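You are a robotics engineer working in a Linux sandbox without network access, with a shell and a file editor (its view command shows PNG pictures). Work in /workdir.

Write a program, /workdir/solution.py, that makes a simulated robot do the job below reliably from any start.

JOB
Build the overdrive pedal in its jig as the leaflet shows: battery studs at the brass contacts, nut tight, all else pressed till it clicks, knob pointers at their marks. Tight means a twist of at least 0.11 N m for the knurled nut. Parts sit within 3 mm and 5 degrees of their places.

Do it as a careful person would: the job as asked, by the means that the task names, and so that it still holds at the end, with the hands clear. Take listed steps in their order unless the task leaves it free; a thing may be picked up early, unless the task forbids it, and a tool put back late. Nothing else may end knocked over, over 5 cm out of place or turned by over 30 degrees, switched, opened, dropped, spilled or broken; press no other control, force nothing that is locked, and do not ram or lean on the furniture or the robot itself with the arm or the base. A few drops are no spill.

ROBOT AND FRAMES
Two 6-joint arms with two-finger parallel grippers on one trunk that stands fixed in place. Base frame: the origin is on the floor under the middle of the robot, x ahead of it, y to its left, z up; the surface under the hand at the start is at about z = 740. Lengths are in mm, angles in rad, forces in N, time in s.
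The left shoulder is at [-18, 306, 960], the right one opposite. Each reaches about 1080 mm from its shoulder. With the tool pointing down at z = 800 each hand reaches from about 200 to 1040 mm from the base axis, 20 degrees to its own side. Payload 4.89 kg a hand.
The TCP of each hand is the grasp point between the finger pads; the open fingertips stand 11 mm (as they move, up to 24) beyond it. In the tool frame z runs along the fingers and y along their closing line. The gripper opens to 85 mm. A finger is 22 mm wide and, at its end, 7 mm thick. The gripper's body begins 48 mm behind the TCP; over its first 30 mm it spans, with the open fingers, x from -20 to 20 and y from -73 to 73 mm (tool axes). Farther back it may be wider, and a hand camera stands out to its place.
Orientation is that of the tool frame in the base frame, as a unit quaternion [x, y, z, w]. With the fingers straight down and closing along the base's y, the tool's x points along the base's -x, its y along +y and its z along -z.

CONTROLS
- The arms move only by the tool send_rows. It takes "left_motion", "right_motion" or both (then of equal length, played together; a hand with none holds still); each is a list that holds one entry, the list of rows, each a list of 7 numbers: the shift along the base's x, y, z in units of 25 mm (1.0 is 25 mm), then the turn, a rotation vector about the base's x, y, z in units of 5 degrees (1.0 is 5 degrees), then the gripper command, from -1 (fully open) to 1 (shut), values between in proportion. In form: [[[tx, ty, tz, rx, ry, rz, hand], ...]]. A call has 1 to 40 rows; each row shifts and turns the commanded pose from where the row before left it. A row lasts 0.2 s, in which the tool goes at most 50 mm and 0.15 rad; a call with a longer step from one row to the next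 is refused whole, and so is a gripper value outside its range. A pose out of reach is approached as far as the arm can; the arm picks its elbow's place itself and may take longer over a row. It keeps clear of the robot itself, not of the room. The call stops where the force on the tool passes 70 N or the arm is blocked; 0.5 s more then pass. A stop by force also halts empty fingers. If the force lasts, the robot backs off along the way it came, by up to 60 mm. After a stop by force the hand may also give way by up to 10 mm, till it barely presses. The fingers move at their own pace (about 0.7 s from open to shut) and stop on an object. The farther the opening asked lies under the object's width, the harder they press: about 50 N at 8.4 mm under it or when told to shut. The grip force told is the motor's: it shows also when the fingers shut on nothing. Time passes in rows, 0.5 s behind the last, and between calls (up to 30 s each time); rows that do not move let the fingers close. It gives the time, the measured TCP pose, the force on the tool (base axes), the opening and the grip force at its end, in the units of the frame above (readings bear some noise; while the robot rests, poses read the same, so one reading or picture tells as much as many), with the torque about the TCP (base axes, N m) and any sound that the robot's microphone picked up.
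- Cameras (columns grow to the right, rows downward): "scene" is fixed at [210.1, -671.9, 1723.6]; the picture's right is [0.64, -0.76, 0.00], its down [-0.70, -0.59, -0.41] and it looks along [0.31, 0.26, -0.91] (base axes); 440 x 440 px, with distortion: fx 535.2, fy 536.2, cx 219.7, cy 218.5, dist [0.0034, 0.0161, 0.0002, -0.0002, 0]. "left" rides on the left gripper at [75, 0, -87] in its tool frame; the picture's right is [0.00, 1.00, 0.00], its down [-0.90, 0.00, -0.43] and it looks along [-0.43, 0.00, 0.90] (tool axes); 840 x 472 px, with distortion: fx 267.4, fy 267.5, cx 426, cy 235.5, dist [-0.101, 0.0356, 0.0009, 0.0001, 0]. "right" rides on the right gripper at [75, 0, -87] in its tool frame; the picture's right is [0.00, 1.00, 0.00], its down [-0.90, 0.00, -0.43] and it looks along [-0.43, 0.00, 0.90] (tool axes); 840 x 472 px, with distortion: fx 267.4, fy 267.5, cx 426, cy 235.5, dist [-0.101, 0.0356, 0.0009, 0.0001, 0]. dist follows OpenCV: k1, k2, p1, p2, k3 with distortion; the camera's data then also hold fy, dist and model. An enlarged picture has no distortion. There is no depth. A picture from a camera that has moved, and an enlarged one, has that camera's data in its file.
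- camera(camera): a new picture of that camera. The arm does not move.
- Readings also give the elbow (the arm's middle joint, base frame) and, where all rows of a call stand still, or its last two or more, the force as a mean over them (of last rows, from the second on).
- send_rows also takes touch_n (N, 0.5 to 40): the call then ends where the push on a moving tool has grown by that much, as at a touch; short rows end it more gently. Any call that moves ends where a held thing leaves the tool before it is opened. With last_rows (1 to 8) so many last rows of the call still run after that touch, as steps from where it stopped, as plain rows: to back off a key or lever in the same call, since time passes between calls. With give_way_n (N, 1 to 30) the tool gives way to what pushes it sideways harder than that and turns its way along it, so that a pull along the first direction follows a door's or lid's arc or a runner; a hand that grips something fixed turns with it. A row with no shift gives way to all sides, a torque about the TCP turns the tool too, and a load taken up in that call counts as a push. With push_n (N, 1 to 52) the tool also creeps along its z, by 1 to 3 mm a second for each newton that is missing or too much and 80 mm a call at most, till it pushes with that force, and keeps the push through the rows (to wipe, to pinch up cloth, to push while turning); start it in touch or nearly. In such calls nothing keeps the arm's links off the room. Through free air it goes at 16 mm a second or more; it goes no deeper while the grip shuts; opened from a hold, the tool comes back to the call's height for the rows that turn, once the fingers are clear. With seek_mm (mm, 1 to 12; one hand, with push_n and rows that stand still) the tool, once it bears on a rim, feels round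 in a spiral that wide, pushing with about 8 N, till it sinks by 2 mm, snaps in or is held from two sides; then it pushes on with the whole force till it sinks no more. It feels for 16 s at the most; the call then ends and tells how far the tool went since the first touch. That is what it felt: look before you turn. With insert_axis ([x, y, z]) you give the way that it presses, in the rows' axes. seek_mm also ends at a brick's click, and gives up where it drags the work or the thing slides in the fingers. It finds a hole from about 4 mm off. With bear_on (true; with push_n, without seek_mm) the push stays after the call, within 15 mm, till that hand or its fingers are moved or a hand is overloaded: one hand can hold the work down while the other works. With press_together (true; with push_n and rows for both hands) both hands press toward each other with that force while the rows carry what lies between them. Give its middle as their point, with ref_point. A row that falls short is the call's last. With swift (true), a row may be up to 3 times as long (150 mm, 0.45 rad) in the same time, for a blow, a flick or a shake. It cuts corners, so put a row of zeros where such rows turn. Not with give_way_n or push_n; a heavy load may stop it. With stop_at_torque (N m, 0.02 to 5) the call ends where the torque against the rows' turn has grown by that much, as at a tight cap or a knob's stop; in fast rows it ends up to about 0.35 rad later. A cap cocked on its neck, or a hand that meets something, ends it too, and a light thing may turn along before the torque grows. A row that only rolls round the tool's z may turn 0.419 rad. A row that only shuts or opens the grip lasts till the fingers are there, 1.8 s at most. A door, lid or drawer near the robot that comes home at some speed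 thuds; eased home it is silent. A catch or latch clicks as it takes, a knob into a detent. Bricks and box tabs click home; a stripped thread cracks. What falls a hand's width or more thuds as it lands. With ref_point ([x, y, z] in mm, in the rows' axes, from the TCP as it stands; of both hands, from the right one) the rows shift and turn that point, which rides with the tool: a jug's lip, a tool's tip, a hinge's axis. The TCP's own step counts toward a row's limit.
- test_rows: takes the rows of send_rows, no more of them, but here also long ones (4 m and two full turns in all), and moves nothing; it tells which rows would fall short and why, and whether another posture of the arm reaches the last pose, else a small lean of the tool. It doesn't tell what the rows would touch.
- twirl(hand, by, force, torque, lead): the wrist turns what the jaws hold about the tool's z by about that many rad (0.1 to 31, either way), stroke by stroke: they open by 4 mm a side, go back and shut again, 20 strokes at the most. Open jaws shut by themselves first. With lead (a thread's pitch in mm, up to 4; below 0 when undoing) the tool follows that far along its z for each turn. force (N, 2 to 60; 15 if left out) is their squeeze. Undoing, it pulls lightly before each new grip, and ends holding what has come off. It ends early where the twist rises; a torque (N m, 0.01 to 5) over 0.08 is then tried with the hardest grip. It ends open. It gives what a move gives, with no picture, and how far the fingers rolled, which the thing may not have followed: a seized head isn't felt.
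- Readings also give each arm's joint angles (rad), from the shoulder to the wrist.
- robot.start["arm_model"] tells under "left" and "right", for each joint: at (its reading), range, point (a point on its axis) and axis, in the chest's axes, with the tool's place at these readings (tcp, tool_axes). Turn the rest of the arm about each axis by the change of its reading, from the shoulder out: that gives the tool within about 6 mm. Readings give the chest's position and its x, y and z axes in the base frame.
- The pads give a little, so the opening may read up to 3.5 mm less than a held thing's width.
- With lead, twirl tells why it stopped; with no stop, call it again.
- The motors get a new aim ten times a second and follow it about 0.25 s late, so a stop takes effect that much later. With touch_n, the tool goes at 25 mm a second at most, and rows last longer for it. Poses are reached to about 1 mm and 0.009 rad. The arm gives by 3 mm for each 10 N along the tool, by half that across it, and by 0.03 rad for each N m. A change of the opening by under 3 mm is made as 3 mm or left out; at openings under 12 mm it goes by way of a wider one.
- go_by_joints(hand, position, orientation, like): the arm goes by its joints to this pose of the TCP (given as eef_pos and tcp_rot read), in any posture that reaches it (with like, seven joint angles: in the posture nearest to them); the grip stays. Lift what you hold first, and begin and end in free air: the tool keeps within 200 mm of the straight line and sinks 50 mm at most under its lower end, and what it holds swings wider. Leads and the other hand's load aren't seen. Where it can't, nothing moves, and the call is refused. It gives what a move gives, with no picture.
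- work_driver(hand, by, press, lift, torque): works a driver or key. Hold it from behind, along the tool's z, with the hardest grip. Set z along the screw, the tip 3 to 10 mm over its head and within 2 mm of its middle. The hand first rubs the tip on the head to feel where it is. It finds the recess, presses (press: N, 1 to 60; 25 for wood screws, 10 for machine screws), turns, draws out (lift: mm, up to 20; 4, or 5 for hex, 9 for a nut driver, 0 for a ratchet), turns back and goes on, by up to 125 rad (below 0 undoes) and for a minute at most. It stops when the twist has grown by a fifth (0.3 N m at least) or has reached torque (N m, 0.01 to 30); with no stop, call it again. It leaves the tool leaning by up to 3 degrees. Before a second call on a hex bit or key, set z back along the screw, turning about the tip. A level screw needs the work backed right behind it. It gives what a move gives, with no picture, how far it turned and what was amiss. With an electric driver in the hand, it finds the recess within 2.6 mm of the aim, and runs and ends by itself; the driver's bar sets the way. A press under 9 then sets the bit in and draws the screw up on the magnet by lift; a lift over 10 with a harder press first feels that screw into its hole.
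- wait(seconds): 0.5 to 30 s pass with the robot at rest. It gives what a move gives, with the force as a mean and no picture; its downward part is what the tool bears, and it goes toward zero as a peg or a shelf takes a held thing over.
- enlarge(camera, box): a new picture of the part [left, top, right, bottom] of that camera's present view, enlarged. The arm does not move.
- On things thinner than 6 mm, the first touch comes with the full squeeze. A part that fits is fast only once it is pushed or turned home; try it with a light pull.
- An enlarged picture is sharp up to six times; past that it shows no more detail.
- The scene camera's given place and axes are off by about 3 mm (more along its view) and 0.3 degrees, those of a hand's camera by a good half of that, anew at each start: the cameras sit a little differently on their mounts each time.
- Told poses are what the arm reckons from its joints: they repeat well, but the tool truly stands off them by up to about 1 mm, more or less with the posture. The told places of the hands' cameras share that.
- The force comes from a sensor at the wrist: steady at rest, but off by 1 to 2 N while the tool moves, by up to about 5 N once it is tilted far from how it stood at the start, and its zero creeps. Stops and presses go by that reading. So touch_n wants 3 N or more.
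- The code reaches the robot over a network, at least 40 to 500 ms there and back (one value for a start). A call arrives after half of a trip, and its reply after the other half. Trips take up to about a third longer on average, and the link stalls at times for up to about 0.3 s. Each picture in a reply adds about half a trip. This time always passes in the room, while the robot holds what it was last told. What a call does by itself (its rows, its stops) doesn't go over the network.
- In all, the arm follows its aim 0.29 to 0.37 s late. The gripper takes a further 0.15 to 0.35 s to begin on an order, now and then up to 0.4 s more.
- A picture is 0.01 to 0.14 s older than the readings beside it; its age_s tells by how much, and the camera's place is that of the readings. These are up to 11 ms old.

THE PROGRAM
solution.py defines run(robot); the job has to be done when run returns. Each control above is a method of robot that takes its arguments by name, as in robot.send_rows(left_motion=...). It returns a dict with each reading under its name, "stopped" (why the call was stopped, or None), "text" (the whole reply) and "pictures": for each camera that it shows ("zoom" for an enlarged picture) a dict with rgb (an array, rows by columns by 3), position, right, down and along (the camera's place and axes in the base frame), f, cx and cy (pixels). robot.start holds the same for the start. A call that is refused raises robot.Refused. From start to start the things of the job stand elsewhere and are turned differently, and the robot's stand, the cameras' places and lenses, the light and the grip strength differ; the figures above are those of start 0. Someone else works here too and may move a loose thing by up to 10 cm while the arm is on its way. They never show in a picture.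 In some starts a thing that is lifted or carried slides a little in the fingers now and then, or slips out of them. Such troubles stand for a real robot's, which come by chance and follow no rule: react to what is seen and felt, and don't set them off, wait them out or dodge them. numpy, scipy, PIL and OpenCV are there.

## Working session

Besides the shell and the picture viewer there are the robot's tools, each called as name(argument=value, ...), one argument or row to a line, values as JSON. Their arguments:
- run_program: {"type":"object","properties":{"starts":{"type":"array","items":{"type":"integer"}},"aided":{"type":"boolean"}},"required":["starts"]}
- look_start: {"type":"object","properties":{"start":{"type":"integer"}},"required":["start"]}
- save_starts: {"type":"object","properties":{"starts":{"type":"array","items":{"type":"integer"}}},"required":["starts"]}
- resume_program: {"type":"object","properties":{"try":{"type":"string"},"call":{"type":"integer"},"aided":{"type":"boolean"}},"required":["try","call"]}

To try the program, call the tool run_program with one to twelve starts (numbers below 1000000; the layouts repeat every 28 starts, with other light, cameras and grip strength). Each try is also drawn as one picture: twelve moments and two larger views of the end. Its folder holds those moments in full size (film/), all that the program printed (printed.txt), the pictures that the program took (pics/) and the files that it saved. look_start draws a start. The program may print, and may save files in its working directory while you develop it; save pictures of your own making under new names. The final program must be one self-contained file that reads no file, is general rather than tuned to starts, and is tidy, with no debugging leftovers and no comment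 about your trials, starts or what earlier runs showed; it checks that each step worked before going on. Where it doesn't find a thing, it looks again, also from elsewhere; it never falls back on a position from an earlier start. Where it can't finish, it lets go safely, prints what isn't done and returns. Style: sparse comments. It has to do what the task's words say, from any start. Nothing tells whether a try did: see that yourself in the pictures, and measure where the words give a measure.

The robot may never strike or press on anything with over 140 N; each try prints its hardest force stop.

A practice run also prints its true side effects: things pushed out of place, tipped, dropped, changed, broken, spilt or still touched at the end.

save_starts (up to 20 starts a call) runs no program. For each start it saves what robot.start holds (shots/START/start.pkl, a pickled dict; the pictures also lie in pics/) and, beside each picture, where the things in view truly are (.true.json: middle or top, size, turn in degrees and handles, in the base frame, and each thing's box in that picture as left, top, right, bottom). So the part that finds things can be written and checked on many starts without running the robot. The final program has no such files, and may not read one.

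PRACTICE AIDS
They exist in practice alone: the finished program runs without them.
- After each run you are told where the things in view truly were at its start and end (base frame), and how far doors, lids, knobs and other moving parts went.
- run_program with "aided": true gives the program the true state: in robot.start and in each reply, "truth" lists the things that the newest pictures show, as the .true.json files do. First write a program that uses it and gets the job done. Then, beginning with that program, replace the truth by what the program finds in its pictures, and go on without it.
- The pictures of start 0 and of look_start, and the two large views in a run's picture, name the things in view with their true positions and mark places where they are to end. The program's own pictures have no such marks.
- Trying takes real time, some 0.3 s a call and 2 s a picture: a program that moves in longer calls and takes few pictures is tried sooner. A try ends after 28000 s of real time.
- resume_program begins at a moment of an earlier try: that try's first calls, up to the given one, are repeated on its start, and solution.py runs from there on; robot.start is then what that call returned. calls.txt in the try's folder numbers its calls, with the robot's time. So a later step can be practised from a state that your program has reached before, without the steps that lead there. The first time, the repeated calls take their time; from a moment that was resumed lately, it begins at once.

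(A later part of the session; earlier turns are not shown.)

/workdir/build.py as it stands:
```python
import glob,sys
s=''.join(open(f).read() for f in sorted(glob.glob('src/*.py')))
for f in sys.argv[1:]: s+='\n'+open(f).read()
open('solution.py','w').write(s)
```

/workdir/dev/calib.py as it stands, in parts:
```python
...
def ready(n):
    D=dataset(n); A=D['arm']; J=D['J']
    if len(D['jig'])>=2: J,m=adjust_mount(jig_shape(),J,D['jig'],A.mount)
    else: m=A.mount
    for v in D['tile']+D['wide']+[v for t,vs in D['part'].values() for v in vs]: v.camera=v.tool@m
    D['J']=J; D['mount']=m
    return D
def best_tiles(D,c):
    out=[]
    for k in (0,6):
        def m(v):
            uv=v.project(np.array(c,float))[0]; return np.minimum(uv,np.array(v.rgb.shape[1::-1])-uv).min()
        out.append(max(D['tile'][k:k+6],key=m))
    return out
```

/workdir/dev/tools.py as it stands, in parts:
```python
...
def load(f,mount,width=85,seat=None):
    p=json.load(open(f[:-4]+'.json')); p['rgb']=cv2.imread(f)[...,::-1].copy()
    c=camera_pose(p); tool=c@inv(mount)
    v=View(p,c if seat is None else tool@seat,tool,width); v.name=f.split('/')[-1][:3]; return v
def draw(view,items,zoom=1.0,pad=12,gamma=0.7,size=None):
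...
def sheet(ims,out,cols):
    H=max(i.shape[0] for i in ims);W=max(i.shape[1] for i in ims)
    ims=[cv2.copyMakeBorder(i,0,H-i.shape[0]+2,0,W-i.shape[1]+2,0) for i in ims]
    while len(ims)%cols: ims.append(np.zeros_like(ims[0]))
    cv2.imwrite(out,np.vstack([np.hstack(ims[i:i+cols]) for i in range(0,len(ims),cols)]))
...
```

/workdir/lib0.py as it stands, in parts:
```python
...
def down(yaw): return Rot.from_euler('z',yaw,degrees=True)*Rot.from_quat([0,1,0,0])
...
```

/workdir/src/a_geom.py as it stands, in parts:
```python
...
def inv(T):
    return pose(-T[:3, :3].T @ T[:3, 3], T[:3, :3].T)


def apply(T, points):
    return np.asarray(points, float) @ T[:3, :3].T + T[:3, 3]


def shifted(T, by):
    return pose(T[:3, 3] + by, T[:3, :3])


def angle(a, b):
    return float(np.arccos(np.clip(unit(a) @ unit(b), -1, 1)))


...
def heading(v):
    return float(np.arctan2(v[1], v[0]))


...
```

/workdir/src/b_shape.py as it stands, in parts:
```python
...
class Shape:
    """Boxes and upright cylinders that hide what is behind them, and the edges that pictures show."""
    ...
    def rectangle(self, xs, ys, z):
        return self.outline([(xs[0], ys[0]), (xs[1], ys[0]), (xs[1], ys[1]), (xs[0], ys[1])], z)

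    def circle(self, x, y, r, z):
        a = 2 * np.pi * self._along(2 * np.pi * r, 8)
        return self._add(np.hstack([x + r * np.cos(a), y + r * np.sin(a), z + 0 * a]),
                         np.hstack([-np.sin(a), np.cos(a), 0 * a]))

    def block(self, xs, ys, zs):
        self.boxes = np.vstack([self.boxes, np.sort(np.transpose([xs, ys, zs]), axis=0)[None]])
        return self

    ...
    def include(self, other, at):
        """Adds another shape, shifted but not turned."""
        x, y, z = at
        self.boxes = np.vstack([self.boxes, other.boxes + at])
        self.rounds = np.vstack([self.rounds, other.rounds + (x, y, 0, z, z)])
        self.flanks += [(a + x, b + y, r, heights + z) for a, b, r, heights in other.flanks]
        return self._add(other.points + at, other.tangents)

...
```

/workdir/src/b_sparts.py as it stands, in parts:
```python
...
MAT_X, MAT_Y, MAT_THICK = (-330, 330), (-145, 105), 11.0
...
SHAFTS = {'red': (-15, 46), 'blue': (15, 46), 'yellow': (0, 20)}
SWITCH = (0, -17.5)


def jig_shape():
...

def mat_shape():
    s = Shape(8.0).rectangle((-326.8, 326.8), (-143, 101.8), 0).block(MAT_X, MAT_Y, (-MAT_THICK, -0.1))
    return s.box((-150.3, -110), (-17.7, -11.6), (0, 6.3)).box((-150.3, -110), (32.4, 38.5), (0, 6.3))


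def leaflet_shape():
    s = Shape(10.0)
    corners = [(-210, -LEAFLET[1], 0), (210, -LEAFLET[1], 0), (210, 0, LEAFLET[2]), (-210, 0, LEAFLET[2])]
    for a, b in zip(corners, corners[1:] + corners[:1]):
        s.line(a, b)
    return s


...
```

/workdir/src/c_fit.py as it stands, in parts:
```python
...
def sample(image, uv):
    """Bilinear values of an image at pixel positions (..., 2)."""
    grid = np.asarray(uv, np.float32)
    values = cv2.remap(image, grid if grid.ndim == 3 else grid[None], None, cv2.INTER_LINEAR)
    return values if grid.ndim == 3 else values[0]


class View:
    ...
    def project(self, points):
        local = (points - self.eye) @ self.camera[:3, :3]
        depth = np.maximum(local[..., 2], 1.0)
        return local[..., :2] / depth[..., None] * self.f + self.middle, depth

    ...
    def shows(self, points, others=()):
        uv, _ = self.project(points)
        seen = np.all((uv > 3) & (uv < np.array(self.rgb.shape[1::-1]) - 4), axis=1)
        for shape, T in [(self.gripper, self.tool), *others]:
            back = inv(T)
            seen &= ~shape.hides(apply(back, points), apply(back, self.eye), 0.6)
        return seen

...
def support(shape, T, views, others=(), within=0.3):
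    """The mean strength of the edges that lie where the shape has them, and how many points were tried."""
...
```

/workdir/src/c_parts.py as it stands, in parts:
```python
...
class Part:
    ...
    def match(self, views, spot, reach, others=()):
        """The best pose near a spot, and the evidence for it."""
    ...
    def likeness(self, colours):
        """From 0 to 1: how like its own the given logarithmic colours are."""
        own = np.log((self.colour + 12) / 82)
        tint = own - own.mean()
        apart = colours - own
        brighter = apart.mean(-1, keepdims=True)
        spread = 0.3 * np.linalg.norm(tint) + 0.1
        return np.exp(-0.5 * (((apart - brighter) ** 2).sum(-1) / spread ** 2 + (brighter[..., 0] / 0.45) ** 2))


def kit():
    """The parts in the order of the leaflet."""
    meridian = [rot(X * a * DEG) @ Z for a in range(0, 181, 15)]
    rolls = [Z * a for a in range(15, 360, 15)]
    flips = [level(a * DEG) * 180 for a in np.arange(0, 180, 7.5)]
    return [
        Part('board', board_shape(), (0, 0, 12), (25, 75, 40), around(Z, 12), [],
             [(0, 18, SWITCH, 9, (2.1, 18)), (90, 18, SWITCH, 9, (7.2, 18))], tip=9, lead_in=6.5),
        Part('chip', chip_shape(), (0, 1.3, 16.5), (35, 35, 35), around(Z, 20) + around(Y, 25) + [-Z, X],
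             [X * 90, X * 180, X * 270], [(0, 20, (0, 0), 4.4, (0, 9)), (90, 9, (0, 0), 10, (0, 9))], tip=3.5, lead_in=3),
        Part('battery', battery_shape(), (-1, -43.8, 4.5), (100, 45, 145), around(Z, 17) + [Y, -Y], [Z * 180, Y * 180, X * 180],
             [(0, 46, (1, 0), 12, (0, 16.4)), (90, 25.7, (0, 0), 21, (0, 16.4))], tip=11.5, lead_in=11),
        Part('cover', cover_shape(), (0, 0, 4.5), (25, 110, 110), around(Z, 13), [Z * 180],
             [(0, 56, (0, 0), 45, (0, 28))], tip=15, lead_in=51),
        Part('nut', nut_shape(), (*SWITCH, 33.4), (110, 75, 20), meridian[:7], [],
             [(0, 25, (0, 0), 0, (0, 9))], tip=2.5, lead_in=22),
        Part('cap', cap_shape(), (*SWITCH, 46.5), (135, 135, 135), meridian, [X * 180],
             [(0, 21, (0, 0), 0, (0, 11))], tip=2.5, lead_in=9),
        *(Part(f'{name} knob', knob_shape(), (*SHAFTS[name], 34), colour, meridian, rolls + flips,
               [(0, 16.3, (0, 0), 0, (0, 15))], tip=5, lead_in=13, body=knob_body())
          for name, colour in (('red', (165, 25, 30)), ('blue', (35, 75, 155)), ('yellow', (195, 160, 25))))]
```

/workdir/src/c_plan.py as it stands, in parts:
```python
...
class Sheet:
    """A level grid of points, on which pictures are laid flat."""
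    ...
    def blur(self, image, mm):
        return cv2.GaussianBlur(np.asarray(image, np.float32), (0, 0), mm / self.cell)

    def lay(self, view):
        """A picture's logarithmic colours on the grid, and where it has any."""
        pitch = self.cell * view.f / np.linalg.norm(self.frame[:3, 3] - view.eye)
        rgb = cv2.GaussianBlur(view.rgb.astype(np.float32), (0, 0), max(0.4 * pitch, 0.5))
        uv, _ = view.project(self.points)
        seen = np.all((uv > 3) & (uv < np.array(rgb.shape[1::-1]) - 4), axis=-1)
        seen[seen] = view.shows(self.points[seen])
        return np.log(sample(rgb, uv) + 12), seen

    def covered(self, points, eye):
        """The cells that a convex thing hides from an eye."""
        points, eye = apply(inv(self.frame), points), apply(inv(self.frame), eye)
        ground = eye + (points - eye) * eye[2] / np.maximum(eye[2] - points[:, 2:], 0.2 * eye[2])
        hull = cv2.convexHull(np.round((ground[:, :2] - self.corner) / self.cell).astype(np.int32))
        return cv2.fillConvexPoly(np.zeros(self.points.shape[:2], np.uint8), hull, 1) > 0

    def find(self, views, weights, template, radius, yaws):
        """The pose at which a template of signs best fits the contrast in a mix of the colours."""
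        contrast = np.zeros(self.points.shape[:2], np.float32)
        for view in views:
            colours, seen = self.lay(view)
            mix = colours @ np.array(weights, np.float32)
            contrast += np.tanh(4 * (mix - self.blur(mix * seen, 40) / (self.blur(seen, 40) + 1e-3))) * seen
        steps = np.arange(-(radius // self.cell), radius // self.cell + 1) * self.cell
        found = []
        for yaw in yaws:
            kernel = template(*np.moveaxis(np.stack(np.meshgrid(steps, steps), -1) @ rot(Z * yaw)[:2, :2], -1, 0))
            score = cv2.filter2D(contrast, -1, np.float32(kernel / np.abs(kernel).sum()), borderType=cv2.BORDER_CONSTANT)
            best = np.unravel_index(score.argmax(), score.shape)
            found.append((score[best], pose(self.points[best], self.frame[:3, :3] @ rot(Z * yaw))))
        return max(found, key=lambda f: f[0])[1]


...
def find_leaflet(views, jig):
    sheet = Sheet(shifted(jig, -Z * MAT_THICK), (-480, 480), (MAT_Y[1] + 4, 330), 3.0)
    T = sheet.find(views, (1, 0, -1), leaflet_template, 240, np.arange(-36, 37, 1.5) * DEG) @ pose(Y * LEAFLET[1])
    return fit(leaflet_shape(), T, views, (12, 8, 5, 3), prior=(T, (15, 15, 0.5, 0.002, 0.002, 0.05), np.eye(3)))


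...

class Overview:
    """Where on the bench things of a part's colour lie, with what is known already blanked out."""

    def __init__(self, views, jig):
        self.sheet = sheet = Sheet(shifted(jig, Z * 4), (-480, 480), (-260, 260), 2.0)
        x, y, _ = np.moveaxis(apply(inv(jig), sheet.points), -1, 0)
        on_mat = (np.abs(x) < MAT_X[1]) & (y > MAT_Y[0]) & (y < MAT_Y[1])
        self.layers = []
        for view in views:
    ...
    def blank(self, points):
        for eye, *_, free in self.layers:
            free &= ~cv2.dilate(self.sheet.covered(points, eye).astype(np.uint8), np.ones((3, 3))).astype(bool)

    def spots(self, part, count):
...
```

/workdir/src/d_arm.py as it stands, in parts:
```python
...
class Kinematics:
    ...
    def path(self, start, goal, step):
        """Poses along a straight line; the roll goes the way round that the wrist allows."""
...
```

```bash
cd /workdir && cat > tmp/t11.py <<'EOF'
from dev.calib import *
import pickle,os
LONG=dict(zip(['board','chip','battery','cover','nut','cap','red knob','blue knob','yellow knob'],NAMES))
def mosaic(views,S):
    g=S.points; out=np.zeros(g.shape,np.uint8); best=np.zeros(g.shape[:2])
    for v in views:
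        uv,_=v.project(g); m=np.minimum(uv,np.array(v.rgb.shape[1::-1])-1-uv).min(-1)
        k=m>best; out[k]=sample(v.rgb,uv)[k]; best=np.maximum(best,m)
    return out[...,::-1].copy()
ims=[]
for n in (0,2,4,9,11,12,14,16,19):
    D=ready(n); J=D['J']; L=find_leaflet(D['wide'],J)
    O=Overview(D['tile'],J); O.blank(apply(J,jig_shape().points)); O.blank(apply(L,leaflet_shape().points))
    for b in mat_shape().boxes[1:]: O.blank(apply(J,list(itertools.product(*b.T))))
    P=kit(); f=f'tmp/poses{n}.pkl'
    if not os.path.exists(f):
        pickle.dump({p.name:p.match(best_tiles(D,D['truth'][LONG[p.name]]['centre']),np.array(D['truth'][LONG[p.name]]['centre']),4)[1] for p in P},open(f,'wb'))
    T=pickle.load(open(f,'rb')); M=cv2.resize(mosaic(D['tile'][6:],O.sheet),None,fx=1.3,fy=1.3)
    for p in [P[i] for i in (3,0,2,6,7,8,4,5,1)]:
        if p.name in('nut','cap','chip'):
            c=apply(T[p.name],p.shape.centre); r=[]
            for i,(s,spot) in enumerate(O.spots(p,6)):
                q=(apply(inv(J),spot)[:2]-O.sheet.corner)/2*1.3
                cv2.circle(M,(int(q[0]),int(q[1])),12-i,{'nut':(0,255,255),'cap':(255,255,0),'chip':(255,0,255)}[p.name],1)
                r.append(('*' if np.linalg.norm((spot-c)[:2])<12 else '')+'%.1f'%(100*s))
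            print(n,p.name,*r)
        O.blank(apply(T[p.name],p.shape.points))
    ims.append(M[::-1])
sheet(ims,'tmp/m.png',3)
EOF
./py tmp/t11.py
```

```text
0 nut *15.5 11.4 10.6 9.7 8.4 6.8
0 cap *11.9 7.6 7.0 6.8 5.9 5.8
0 chip 14.0 11.8 *10.4 8.5 8.0 *7.7
2 nut *12.8 12.0 11.3 10.7 *9.9 9.2
2 cap 11.8 *10.4 9.9 8.8 8.1 8.0
2 chip 9.9 *9.6 *9.3 8.6 8.4 8.3
4 nut *16.0 11.0 9.2 *9.2 8.2 5.7
4 cap 11.4 *10.6 10.6 9.7 9.4 8.1
4 chip 7.1 6.9 *6.6 6.3 5.9 5.5
9 nut *15.4 11.8 9.1 8.9 5.8 5.7
9 cap 11.3 11.0 *10.4 10.3 10.2 9.4
9 chip *10.3 8.8 6.6 6.3 5.3 5.3
11 nut *14.5 11.4 10.2 9.7 *9.0 6.2
11 cap 12.5 *11.3 10.6 10.5 9.4 8.7
11 chip *12.8 *12.6 7.7 6.7 6.5 5.0
12 nut *15.9 11.0 10.2 8.5 8.1 6.2
12 cap 12.0 11.6 11.5 *10.1 9.8 9.3
12 chip 13.6 8.6 8.5 7.9 7.6 7.0
14 nut *16.6 10.9 10.7 10.3 *9.8 6.8
14 cap 12.4 10.9 9.8 9.2 *8.3 7.6
14 chip *9.0 8.8 8.2 7.4 6.6 6.5
16 nut 11.0 10.6 *9.6 9.1 *8.8 8.3
16 cap 12.7 12.0 11.7 *10.4 10.2 10.1
16 chip 8.9 *8.7 *8.4 7.9 7.3 6.8
19 nut *16.9 *13.0 11.0 9.8 6.3 5.8
19 cap *14.0 11.4 10.3 9.0 8.2 8.2
19 chip 10.6 *7.4 6.3 6.3 6.2 5.8
```

View /workdir/tmp/m.png

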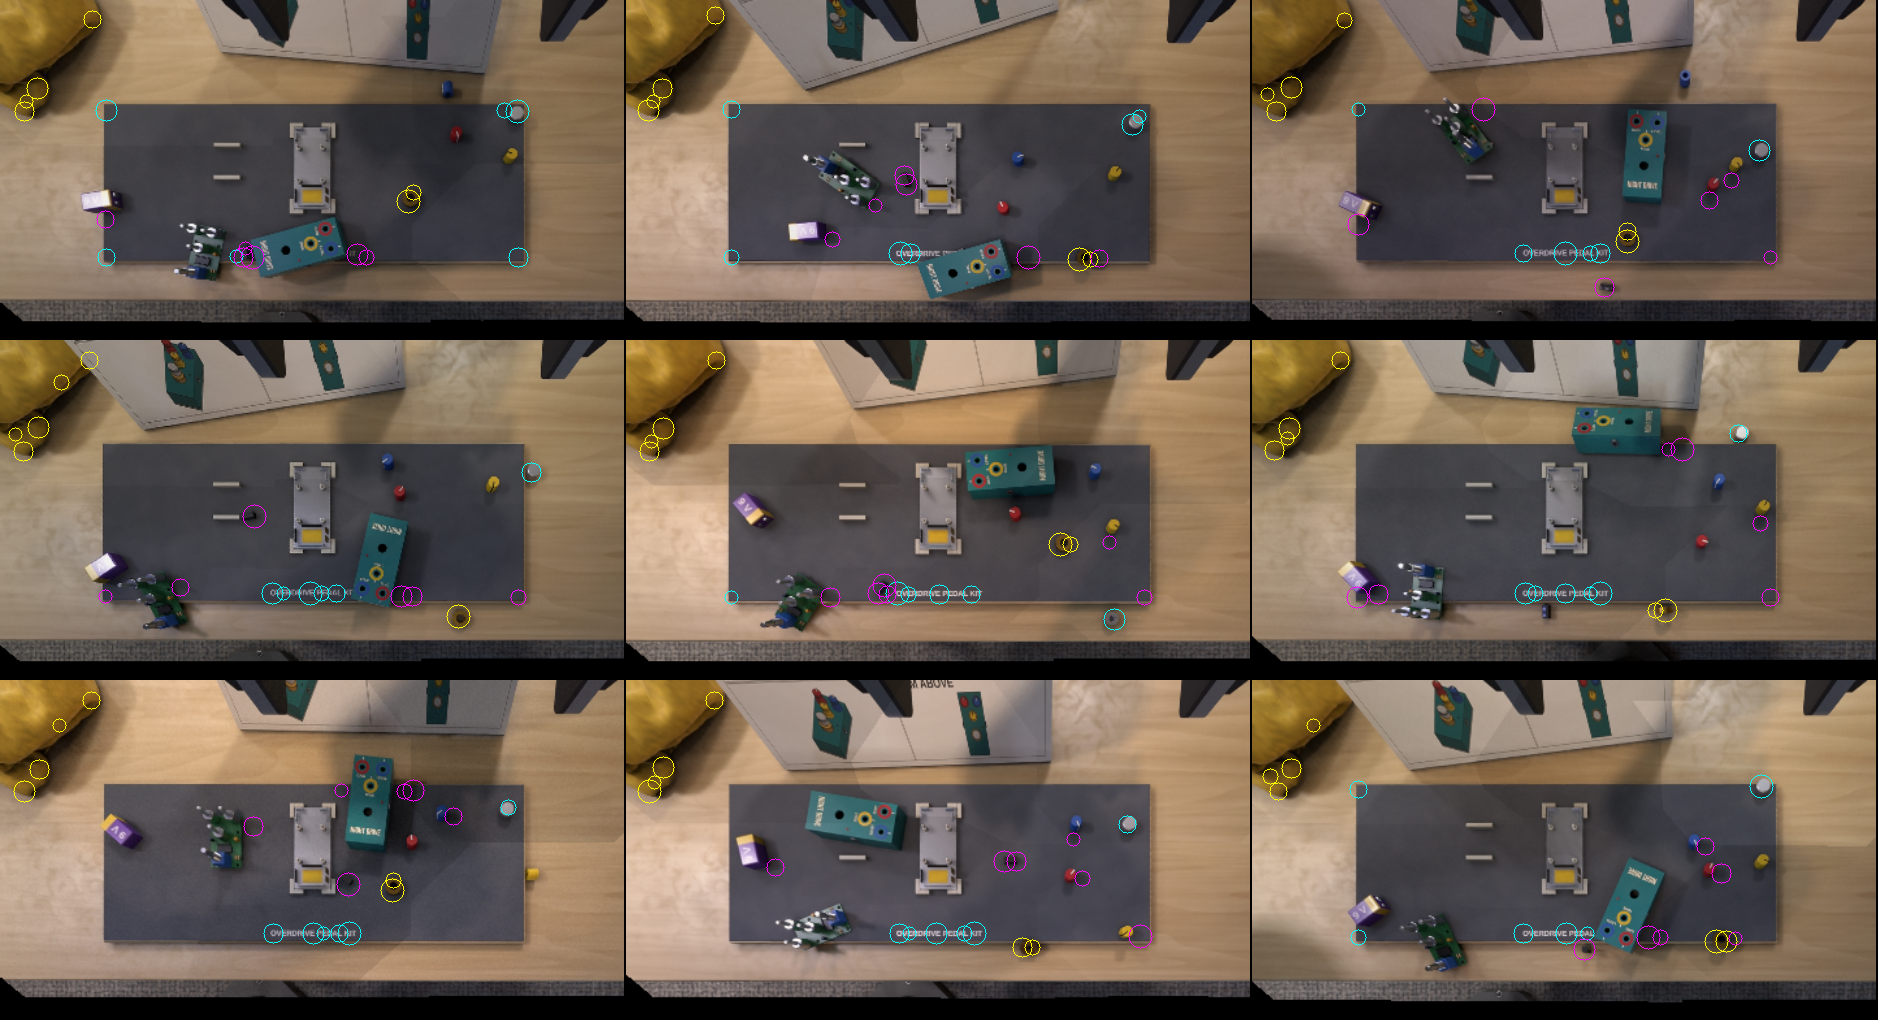

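```bash
cd /workdir && python3 - <<'EOF'
s=open('src/c_plan.py').read()
a=s.index('    def lay(self, view):'); b=s.index('    def covered(')
s=s[:a]+'''    def lay(self, view, image):
        """An image that goes with a view, laid on the grid."""
        pitch = self.cell * view.f / np.linalg.norm(self.frame[:3, 3] - view.eye)
        return sample(cv2.GaussianBlur(np.float32(image), (0, 0), max(0.4 * pitch, 0.5)), view.project(self.points)[0])

    def seen(self, view):
        uv, _ = view.project(self.points)
        seen = np.all((uv > 8) & (uv < np.array(view.rgb.shape[1::-1]) - 9), axis=-1)
        seen[seen] = view.shows(self.points[seen])
        return seen

'''+s[b:]
s=s.replace('''            colours, seen = self.lay(view)
            mix = colours @ np.array(weights, np.float32)
''','''            mix, seen = self.lay(view, np.log(view.rgb + 12.0) @ weights), self.seen(view)
''')
a=s.index('class Overview')
s=s[:a]+'''def sharp_edges(view, jig):
    """Structure tensor of a picture's sharp edges, without thin print and the mat's outline."""
    scale = view.f / np.linalg.norm(view.eye - jig[:3, 3])
    disc = cv2.getStructuringElement(cv2.MORPH_ELLIPSE, (int(4.5 * scale) | 1,) * 2)
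    image = cv2.morphologyEx(cv2.GaussianBlur(np.log(view.rgb + np.float32(20)), (0, 0), 0.9), cv2.MORPH_OPEN, disc)
    gx, gy = (cv2.Sobel(image, -1, *d) * scale / 8 for d in ((1, 0), (0, 1)))
    tensor = cv2.merge([g.sum(-1) for g in (gx * gx, gx * gy, gy * gy)])
    energy = tensor[..., :1] + tensor[..., 2:]
    tensor *= energy / (energy ** 2 + 0.12 ** 4)
    outline = view.project(apply(jig, mat_outline().points))[0]
    return cv2.polylines(tensor, [np.int32(outline)], True, (0, 0, 0), int(6 * scale))


class Overview:
    """Where on the bench sharp-cornered things of a part's colour lie, with what is known already blanked out."""

    def __init__(self, views, jig):
        self.sheet = sheet = Sheet(shifted(jig, Z * 4), (-480, 480), (-260, 260), 2.5)
        x, y, _ = np.moveaxis(apply(inv(jig), sheet.points), -1, 0)
        on_mat = (np.abs(x) < MAT_X[1]) & (y > MAT_Y[0]) & (y < MAT_Y[1])
        self.layers = []
        for view in views:
            colours, free = sheet.lay(view, np.log(view.rgb + 12.0)), sheet.seen(view)
            if (free & on_mat).sum() < 300:
                continue
            colours -= np.median(colours[free & on_mat], axis=0)
            wooden = ((colours[..., 0] - colours[..., 2] > 0.2) & free).sum(1) >= 0.4 * free.sum(1)
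            free &= (ndimage.binary_erosion(wooden, iterations=3) & (y[:, 0] > -240))[:, None] | (y > MAT_Y[0] - 20)
            ray = view.eye - sheet.points
            weight = free * (ray[..., 2] / np.linalg.norm(ray, axis=-1)) ** 4
            self.layers.append((view.eye, colours, sheet.lay(view, sharp_edges(view, jig)), weight, free))

    def blank(self, points):
        for eye, *_, free in self.layers:
            free &= ~ndimage.binary_dilation(self.sheet.covered(points, eye))

    def spots(self, part, count):
        sheet, size = self.sheet, 0.4 * part.radius
        total, weights = 0.0, 1e-3
        for _, colours, tensor, weight, free in self.layers:
            xx, xy, yy = np.moveaxis(sheet.blur(tensor * free[..., None], 1.5 * size), -1, 0)
            corners = np.sqrt(np.maximum((xx + yy) / 2 - np.hypot((xx - yy) / 2, xy), 0))
            like = part.likeness(colours) * free
            about = sheet.blur(like, 4 * size) / (sheet.blur(free, 4 * size) + 1e-3)
            total = total + weight * free * corners * np.maximum(sheet.blur(like, size) - 0.4 * about, 0)
            weights = weights + weight * (0.2 + 0.8 * free)
        score = total / weights
        for _ in range(count):
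            best = np.unravel_index(score.argmax(), score.shape)
            yield score[best], sheet.points[best]
            score[np.linalg.norm(sheet.points - sheet.points[best], axis=-1) < 1.5 * part.radius] = -1


'''
open('src/c_plan.py','w').write(s)
s=open('src/b_sparts.py').read()
s=s.replace('''def mat_shape():
    s = Shape(8.0).rectangle((-326.8, 326.8), (-143, 101.8), 0).block(MAT_X, MAT_Y, (-MAT_THICK, -0.1))
''','''def mat_outline():
    return Shape(8.0).rectangle((-326.8, 326.8), (-143, 101.8), 0)


def mat_shape():
    s = mat_outline().block(MAT_X, MAT_Y, (-MAT_THICK, -0.1))
''')
open('src/b_sparts.py','w').write(s)
s=open('src/c_parts.py').read()
s=s.replace("(35, 35, 35)","(42, 39, 37)").replace("0.3 * np.linalg.norm(tint) + 0.1","0.25 * np.linalg.norm(tint) + 0.16")
open('src/c_parts.py','w').write(s)
EOF
sed -i 's|/2\*1.3|/2.5*1.6|; s|fx=1.3,fy=1.3|fx=1.6,fy=1.6|' tmp/t11.py; python3 build.py; time ./py tmp/t11.py
```

```text
0 nut *16.5 15.9 13.6 13.6 12.6 9.9
0 cap *12.8 3.9 3.3 3.2 3.0 2.5
0 chip *10.0 *9.1 9.0 4.7 4.5 2.6
2 nut 15.2 14.5 13.2 12.7 11.5 *10.2
2 cap 18.2 14.1 *13.6 10.3 7.8 4.9
2 chip *17.2 11.9 7.6 7.0 6.7 6.6
4 nut *16.4 15.8 13.7 12.8 11.8 9.9
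4 cap 18.7 17.5 17.4 *17.0 16.7 15.0
4 chip *10.9 6.5 6.2 5.9 5.4 5.2
9 nut 17.5 *16.1 13.4 12.0 11.4 10.0
9 cap 18.1 17.1 15.6 *14.0 13.1 13.1
9 chip *13.3 8.5 7.4 6.7 6.7 6.4
11 nut 16.9 *16.3 13.9 13.0 12.8 10.2
11 cap 18.3 18.2 17.4 17.1 15.2 9.9
11 chip *15.2 10.2 7.7 7.5 7.0 6.9
12 nut *15.5 15.2 13.4 12.5 11.2 10.1
12 cap 19.0 18.2 16.5 16.4 14.3 14.2
12 chip *10.0 7.8 7.4 6.9 *6.8 6.7
14 nut *16.7 16.5 15.7 14.5 14.4 12.5
14 cap 19.1 18.4 16.9 16.3 16.2 *15.8
14 chip *13.5 9.4 8.1 7.7 7.6 7.1
16 nut 16.1 13.9 13.4 12.9 12.7 *10.1
16 cap 18.7 18.5 *18.1 16.9 16.5 16.3
16 chip *15.4 *14.5 8.4 7.9 7.2 7.2
19 nut 16.5 14.5 *13.1 12.5 11.1 10.7
19 cap 18.4 18.2 17.4 14.6 *12.5 8.7
19 chip *13.6 5.8 5.5 5.2 4.7 4.5
real	0m17.961s
user	0m17.608s
sys	0m0.600s
```

View /workdir/tmp/m.png

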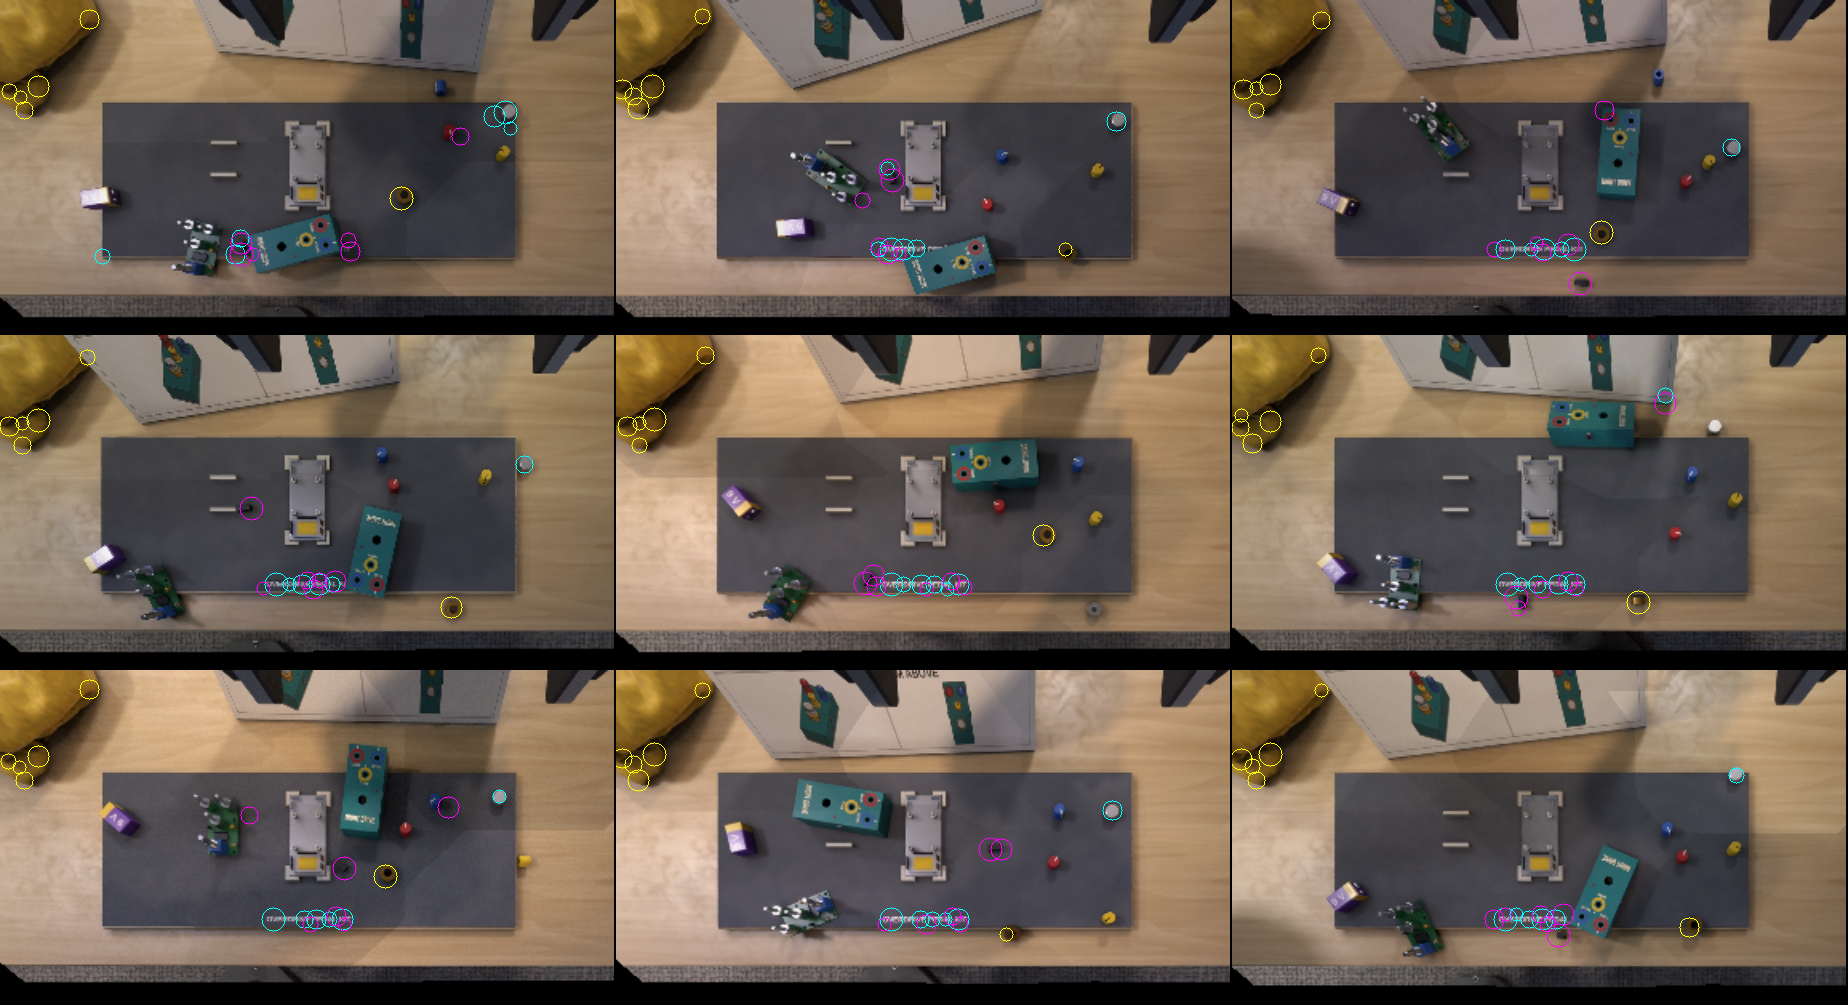

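```bash
cd /workdir && python3 - <<'EOF'
s=open('src/c_plan.py').read()
a=s.index('def sharp_edges'); b=s.index('class Overview')
s=s[:a]+'''def sharp_edges(view, jig):
    """Structure tensor of a picture's sharp edges, with the mat's outline and lettering played down."""
    scale = view.f / np.linalg.norm(view.eye - jig[:3, 3])
    image = cv2.GaussianBlur(np.log(view.rgb + np.float32(20)), (0, 0), 0.9)
    gx, gy = (cv2.Sobel(image, -1, *d) * scale / 8 for d in ((1, 0), (0, 1)))
    tensor = cv2.merge([g.sum(-1) for g in (gx * gx, gx * gy, gy * gy)])
    energy = tensor[..., :1] + tensor[..., 2:]
    outline, lettering = ([np.int32(view.project(apply(jig, s.points))[0])] for s in (mat_outline(), LETTERING))
    share = cv2.fillPoly(np.ones(energy.shape[:2], np.float32), lettering, 0.08)
    share = cv2.polylines(share, outline, True, 0.08, int(6 * scale))
    return tensor * share[..., None] * energy / (energy ** 2 + 0.12 ** 4)


'''+s[b:]
s=s.replace('''        self.layers = []
''','''        off_mat = np.hypot(x - x.clip(*MAT_X), y - y.clip(*MAT_Y))
        self.layers, self.chance = [], 0.4 + 0.6 * np.exp(-(off_mat / 60) ** 2)
''').replace('''        on_mat = (np.abs(x) < MAT_X[1]) & (y > MAT_Y[0]) & (y < MAT_Y[1])
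''','').replace("(free & on_mat).sum() < 300","(free & (off_mat == 0)).sum() < 300").replace("colours[free & on_mat]","colours[free & (off_mat == 0)]").replace("score = total / weights","score = self.chance * total / weights").replace("- 0.4 * about","- 0.5 * about")
open('src/c_plan.py','w').write(s)
s=open('src/b_sparts.py').read()
s=s.replace("SWITCH = (0, -17.5)\n","SWITCH = (0, -17.5)\nLETTERING = Shape().rectangle((-70, 70), (-140, -125), 0)\n")
open('src/b_sparts.py','w').write(s)
EOF
python3 build.py; time ./py tmp/t11.py | paste - - -
cat > tmp/t12.py <<'EOF'
from dev.calib import *
LONG=dict(zip(['board','chip','battery','cover','nut','cap','red knob','blue knob','yellow knob'],NAMES))
P=kit(); ims=[]; rng=np.random.default_rng(1)
for n in SETS:
    D=ready(n); J=D['J']; mat=mat_shape().include(jig_shape(),(0,0,0))
    for p in P:
        if LONG[p.name] not in D['part'] or (len(sys.argv)>1 and not any(a in p.name for a in sys.argv[1:])): continue
        t,V=D['part'][LONG[p.name]]; c=np.array(t['centre']); t0=time.time()
        e,T=p.match(V,c+rng.uniform(-3,3,3),6,[(mat,J)]); p.pose=T
        print(n,p.name,len(V),np.round(p.centre-c,1),'yaw %.1f/%.0f tilt %.1f/%.0f'%(np.degrees(heading(T[:3,0])),t['yaw'],np.degrees(angle(T[:3,2],Z)),t['tilt']),'e %.0f sup %.2f'%(e,support(p.shape,T,V,[(mat,J)],.4)[0]),'%.1fs'%(time.time()-t0))
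        ims+=[draw(v,[(p.shape,T,[(mat,J)])],size=230) for v in V]
sheet(ims,'tmp/m.png',8)
EOF
./py tmp/t12.py chip cap nut
```

```text
0 nut *16.1 6.9 5.3 5.3 5.0 4.4	0 cap *13.6 4.0 3.5 3.2 3.0 2.8	0 chip *10.9 *7.0 4.2 3.4 2.8 2.8
2 nut *9.9 6.6 5.6 5.2 4.8 4.5	2 cap *14.6 6.0 5.5 5.5 4.2 4.2	2 chip *15.5 8.0 6.0 5.6 4.5 4.2
4 nut *15.9 6.8 4.9 4.8 4.6 4.0	4 cap *16.8 6.5 6.1 6.0 5.5 5.3	4 chip *11.4 5.9 3.2 3.2 2.8 2.8
9 nut *14.6 7.4 4.6 4.6 4.5 3.9	9 cap *14.4 5.8 5.3 5.3 5.1 4.1	9 chip *12.1 3.5 3.2 2.7 2.7 2.6
11 nut *15.8 7.3 6.0 5.0 5.0 4.9	11 cap *8.9 6.0 5.9 5.6 5.4 5.4	11 chip *14.7 9.2 4.0 3.8 3.7 3.5
12 nut *14.8 6.6 5.2 4.4 4.3 4.2	12 cap *12.9 8.5 6.4 6.1 5.9 5.6	12 chip *14.1 7.6 5.3 4.8 4.6 4.6
14 nut *16.4 7.7 6.3 5.9 5.4 5.3	14 cap *15.3 6.2 6.1 5.4 5.2 5.1	14 chip *12.8 8.9 8.8 7.3 6.3 5.5
16 nut *9.6 7.1 6.8 5.3 4.9 4.7	16 cap *17.9 6.2 6.2 5.5 5.4 5.3	16 chip *14.2 *13.1 6.0 5.4 3.2 3.2
19 nut *13.1 6.9 6.6 5.0 4.9 4.5	19 cap *13.6 6.2 6.1 5.6 5.2 3.8	19 chip *13.1 3.1 2.7 2.7 2.5 2.5
0 chip 2 [-0.7 -0.2  1.1] yaw 3.2/-177 tilt 0.5/0 e 170 sup 0.65 0.4s
0 nut 2 [-0.5  0.2  0.5] yaw -0.5/-180 tilt 0.2/0 e 148 sup 0.76 0.2s
0 cap 2 [-0.6 -0.1  0. ] yaw -45.4/104 tilt 0.5/0 e 147 sup 0.72 0.3s
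2 chip 2 [-0.7  0.9  0.6] yaw -162.8/-163 tilt 1.2/0 e 160 sup 0.69 0.4s
2 nut 2 [-0.4  0.6  0.7] yaw 80.6/-170 tilt 1.0/0 e 165 sup 0.75 0.2s
4 chip 2 [ 0.2 -0.   0.4] yaw -52.1/-52 tilt 88.8/90 e 224 sup 0.78 0.4s
8 chip 2 [ 1.9 -0.3 -0.2] yaw 155.8/155 tilt 2.8/0 e 110 sup 0.58 0.4s
8 cap 2 [0.4 0.3 0.2] yaw 139.6/-128 tilt 176.8/180 e 126 sup 0.63 0.3s
9 chip 2 [-0.1  1.1  0.6] yaw -79.8/-80 tilt 0.4/0 e 156 sup 0.69 0.4s
9 nut 2 [0.2 0.7 0.4] yaw -38.9/-81 tilt 0.2/180 e 148 sup 0.64 0.2s
11 chip 2 [-0.2  1.2  0.5] yaw 8.9/9 tilt 1.0/0 e 170 sup 0.72 0.4s
11 cap 2 [-0.1  0.2  0.4] yaw 26.4/-151 tilt 179.7/180 e 160 sup 0.73 0.3s
12 chip 2 [-0.   0.3  0.3] yaw 0.7/-179 tilt 88.6/90 e 196 sup 0.71 0.4s
12 nut 2 [ 0.2  0.6 -0. ] yaw 93.0/-87 tilt 90.0/90 e 142 sup 0.69 0.2s
14 chip 2 [-1.5  1.   1.2] yaw -126.7/-127 tilt 5.9/0 e 107 sup 0.50 0.4s
14 nut 2 [-0.9  0.8  0.8] yaw -81.1/74 tilt 0.5/0 e 123 sup 0.67 0.2s
14 cap 2 [-0.9  0.4 -0.2] yaw -57.3/31 tilt 1.0/0 e 134 sup 0.68 0.3s
16 chip 2 [ 1.8 -0.2  1. ] yaw 93.7/94 tilt 165.4/0 e 161 sup 0.57 0.4s
16 nut 2 [ 0.1 -0.   0.4] yaw 78.4/114 tilt 31.7/32 e 154 sup 0.67 0.2s
19 chip 2 [ 0.3 -0.9 -0.3] yaw -126.4/36 tilt 90.9/90 e 189 sup 0.69 0.4s
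real	0m18.786s
user	0m18.252s
sys	0m0.790s
```

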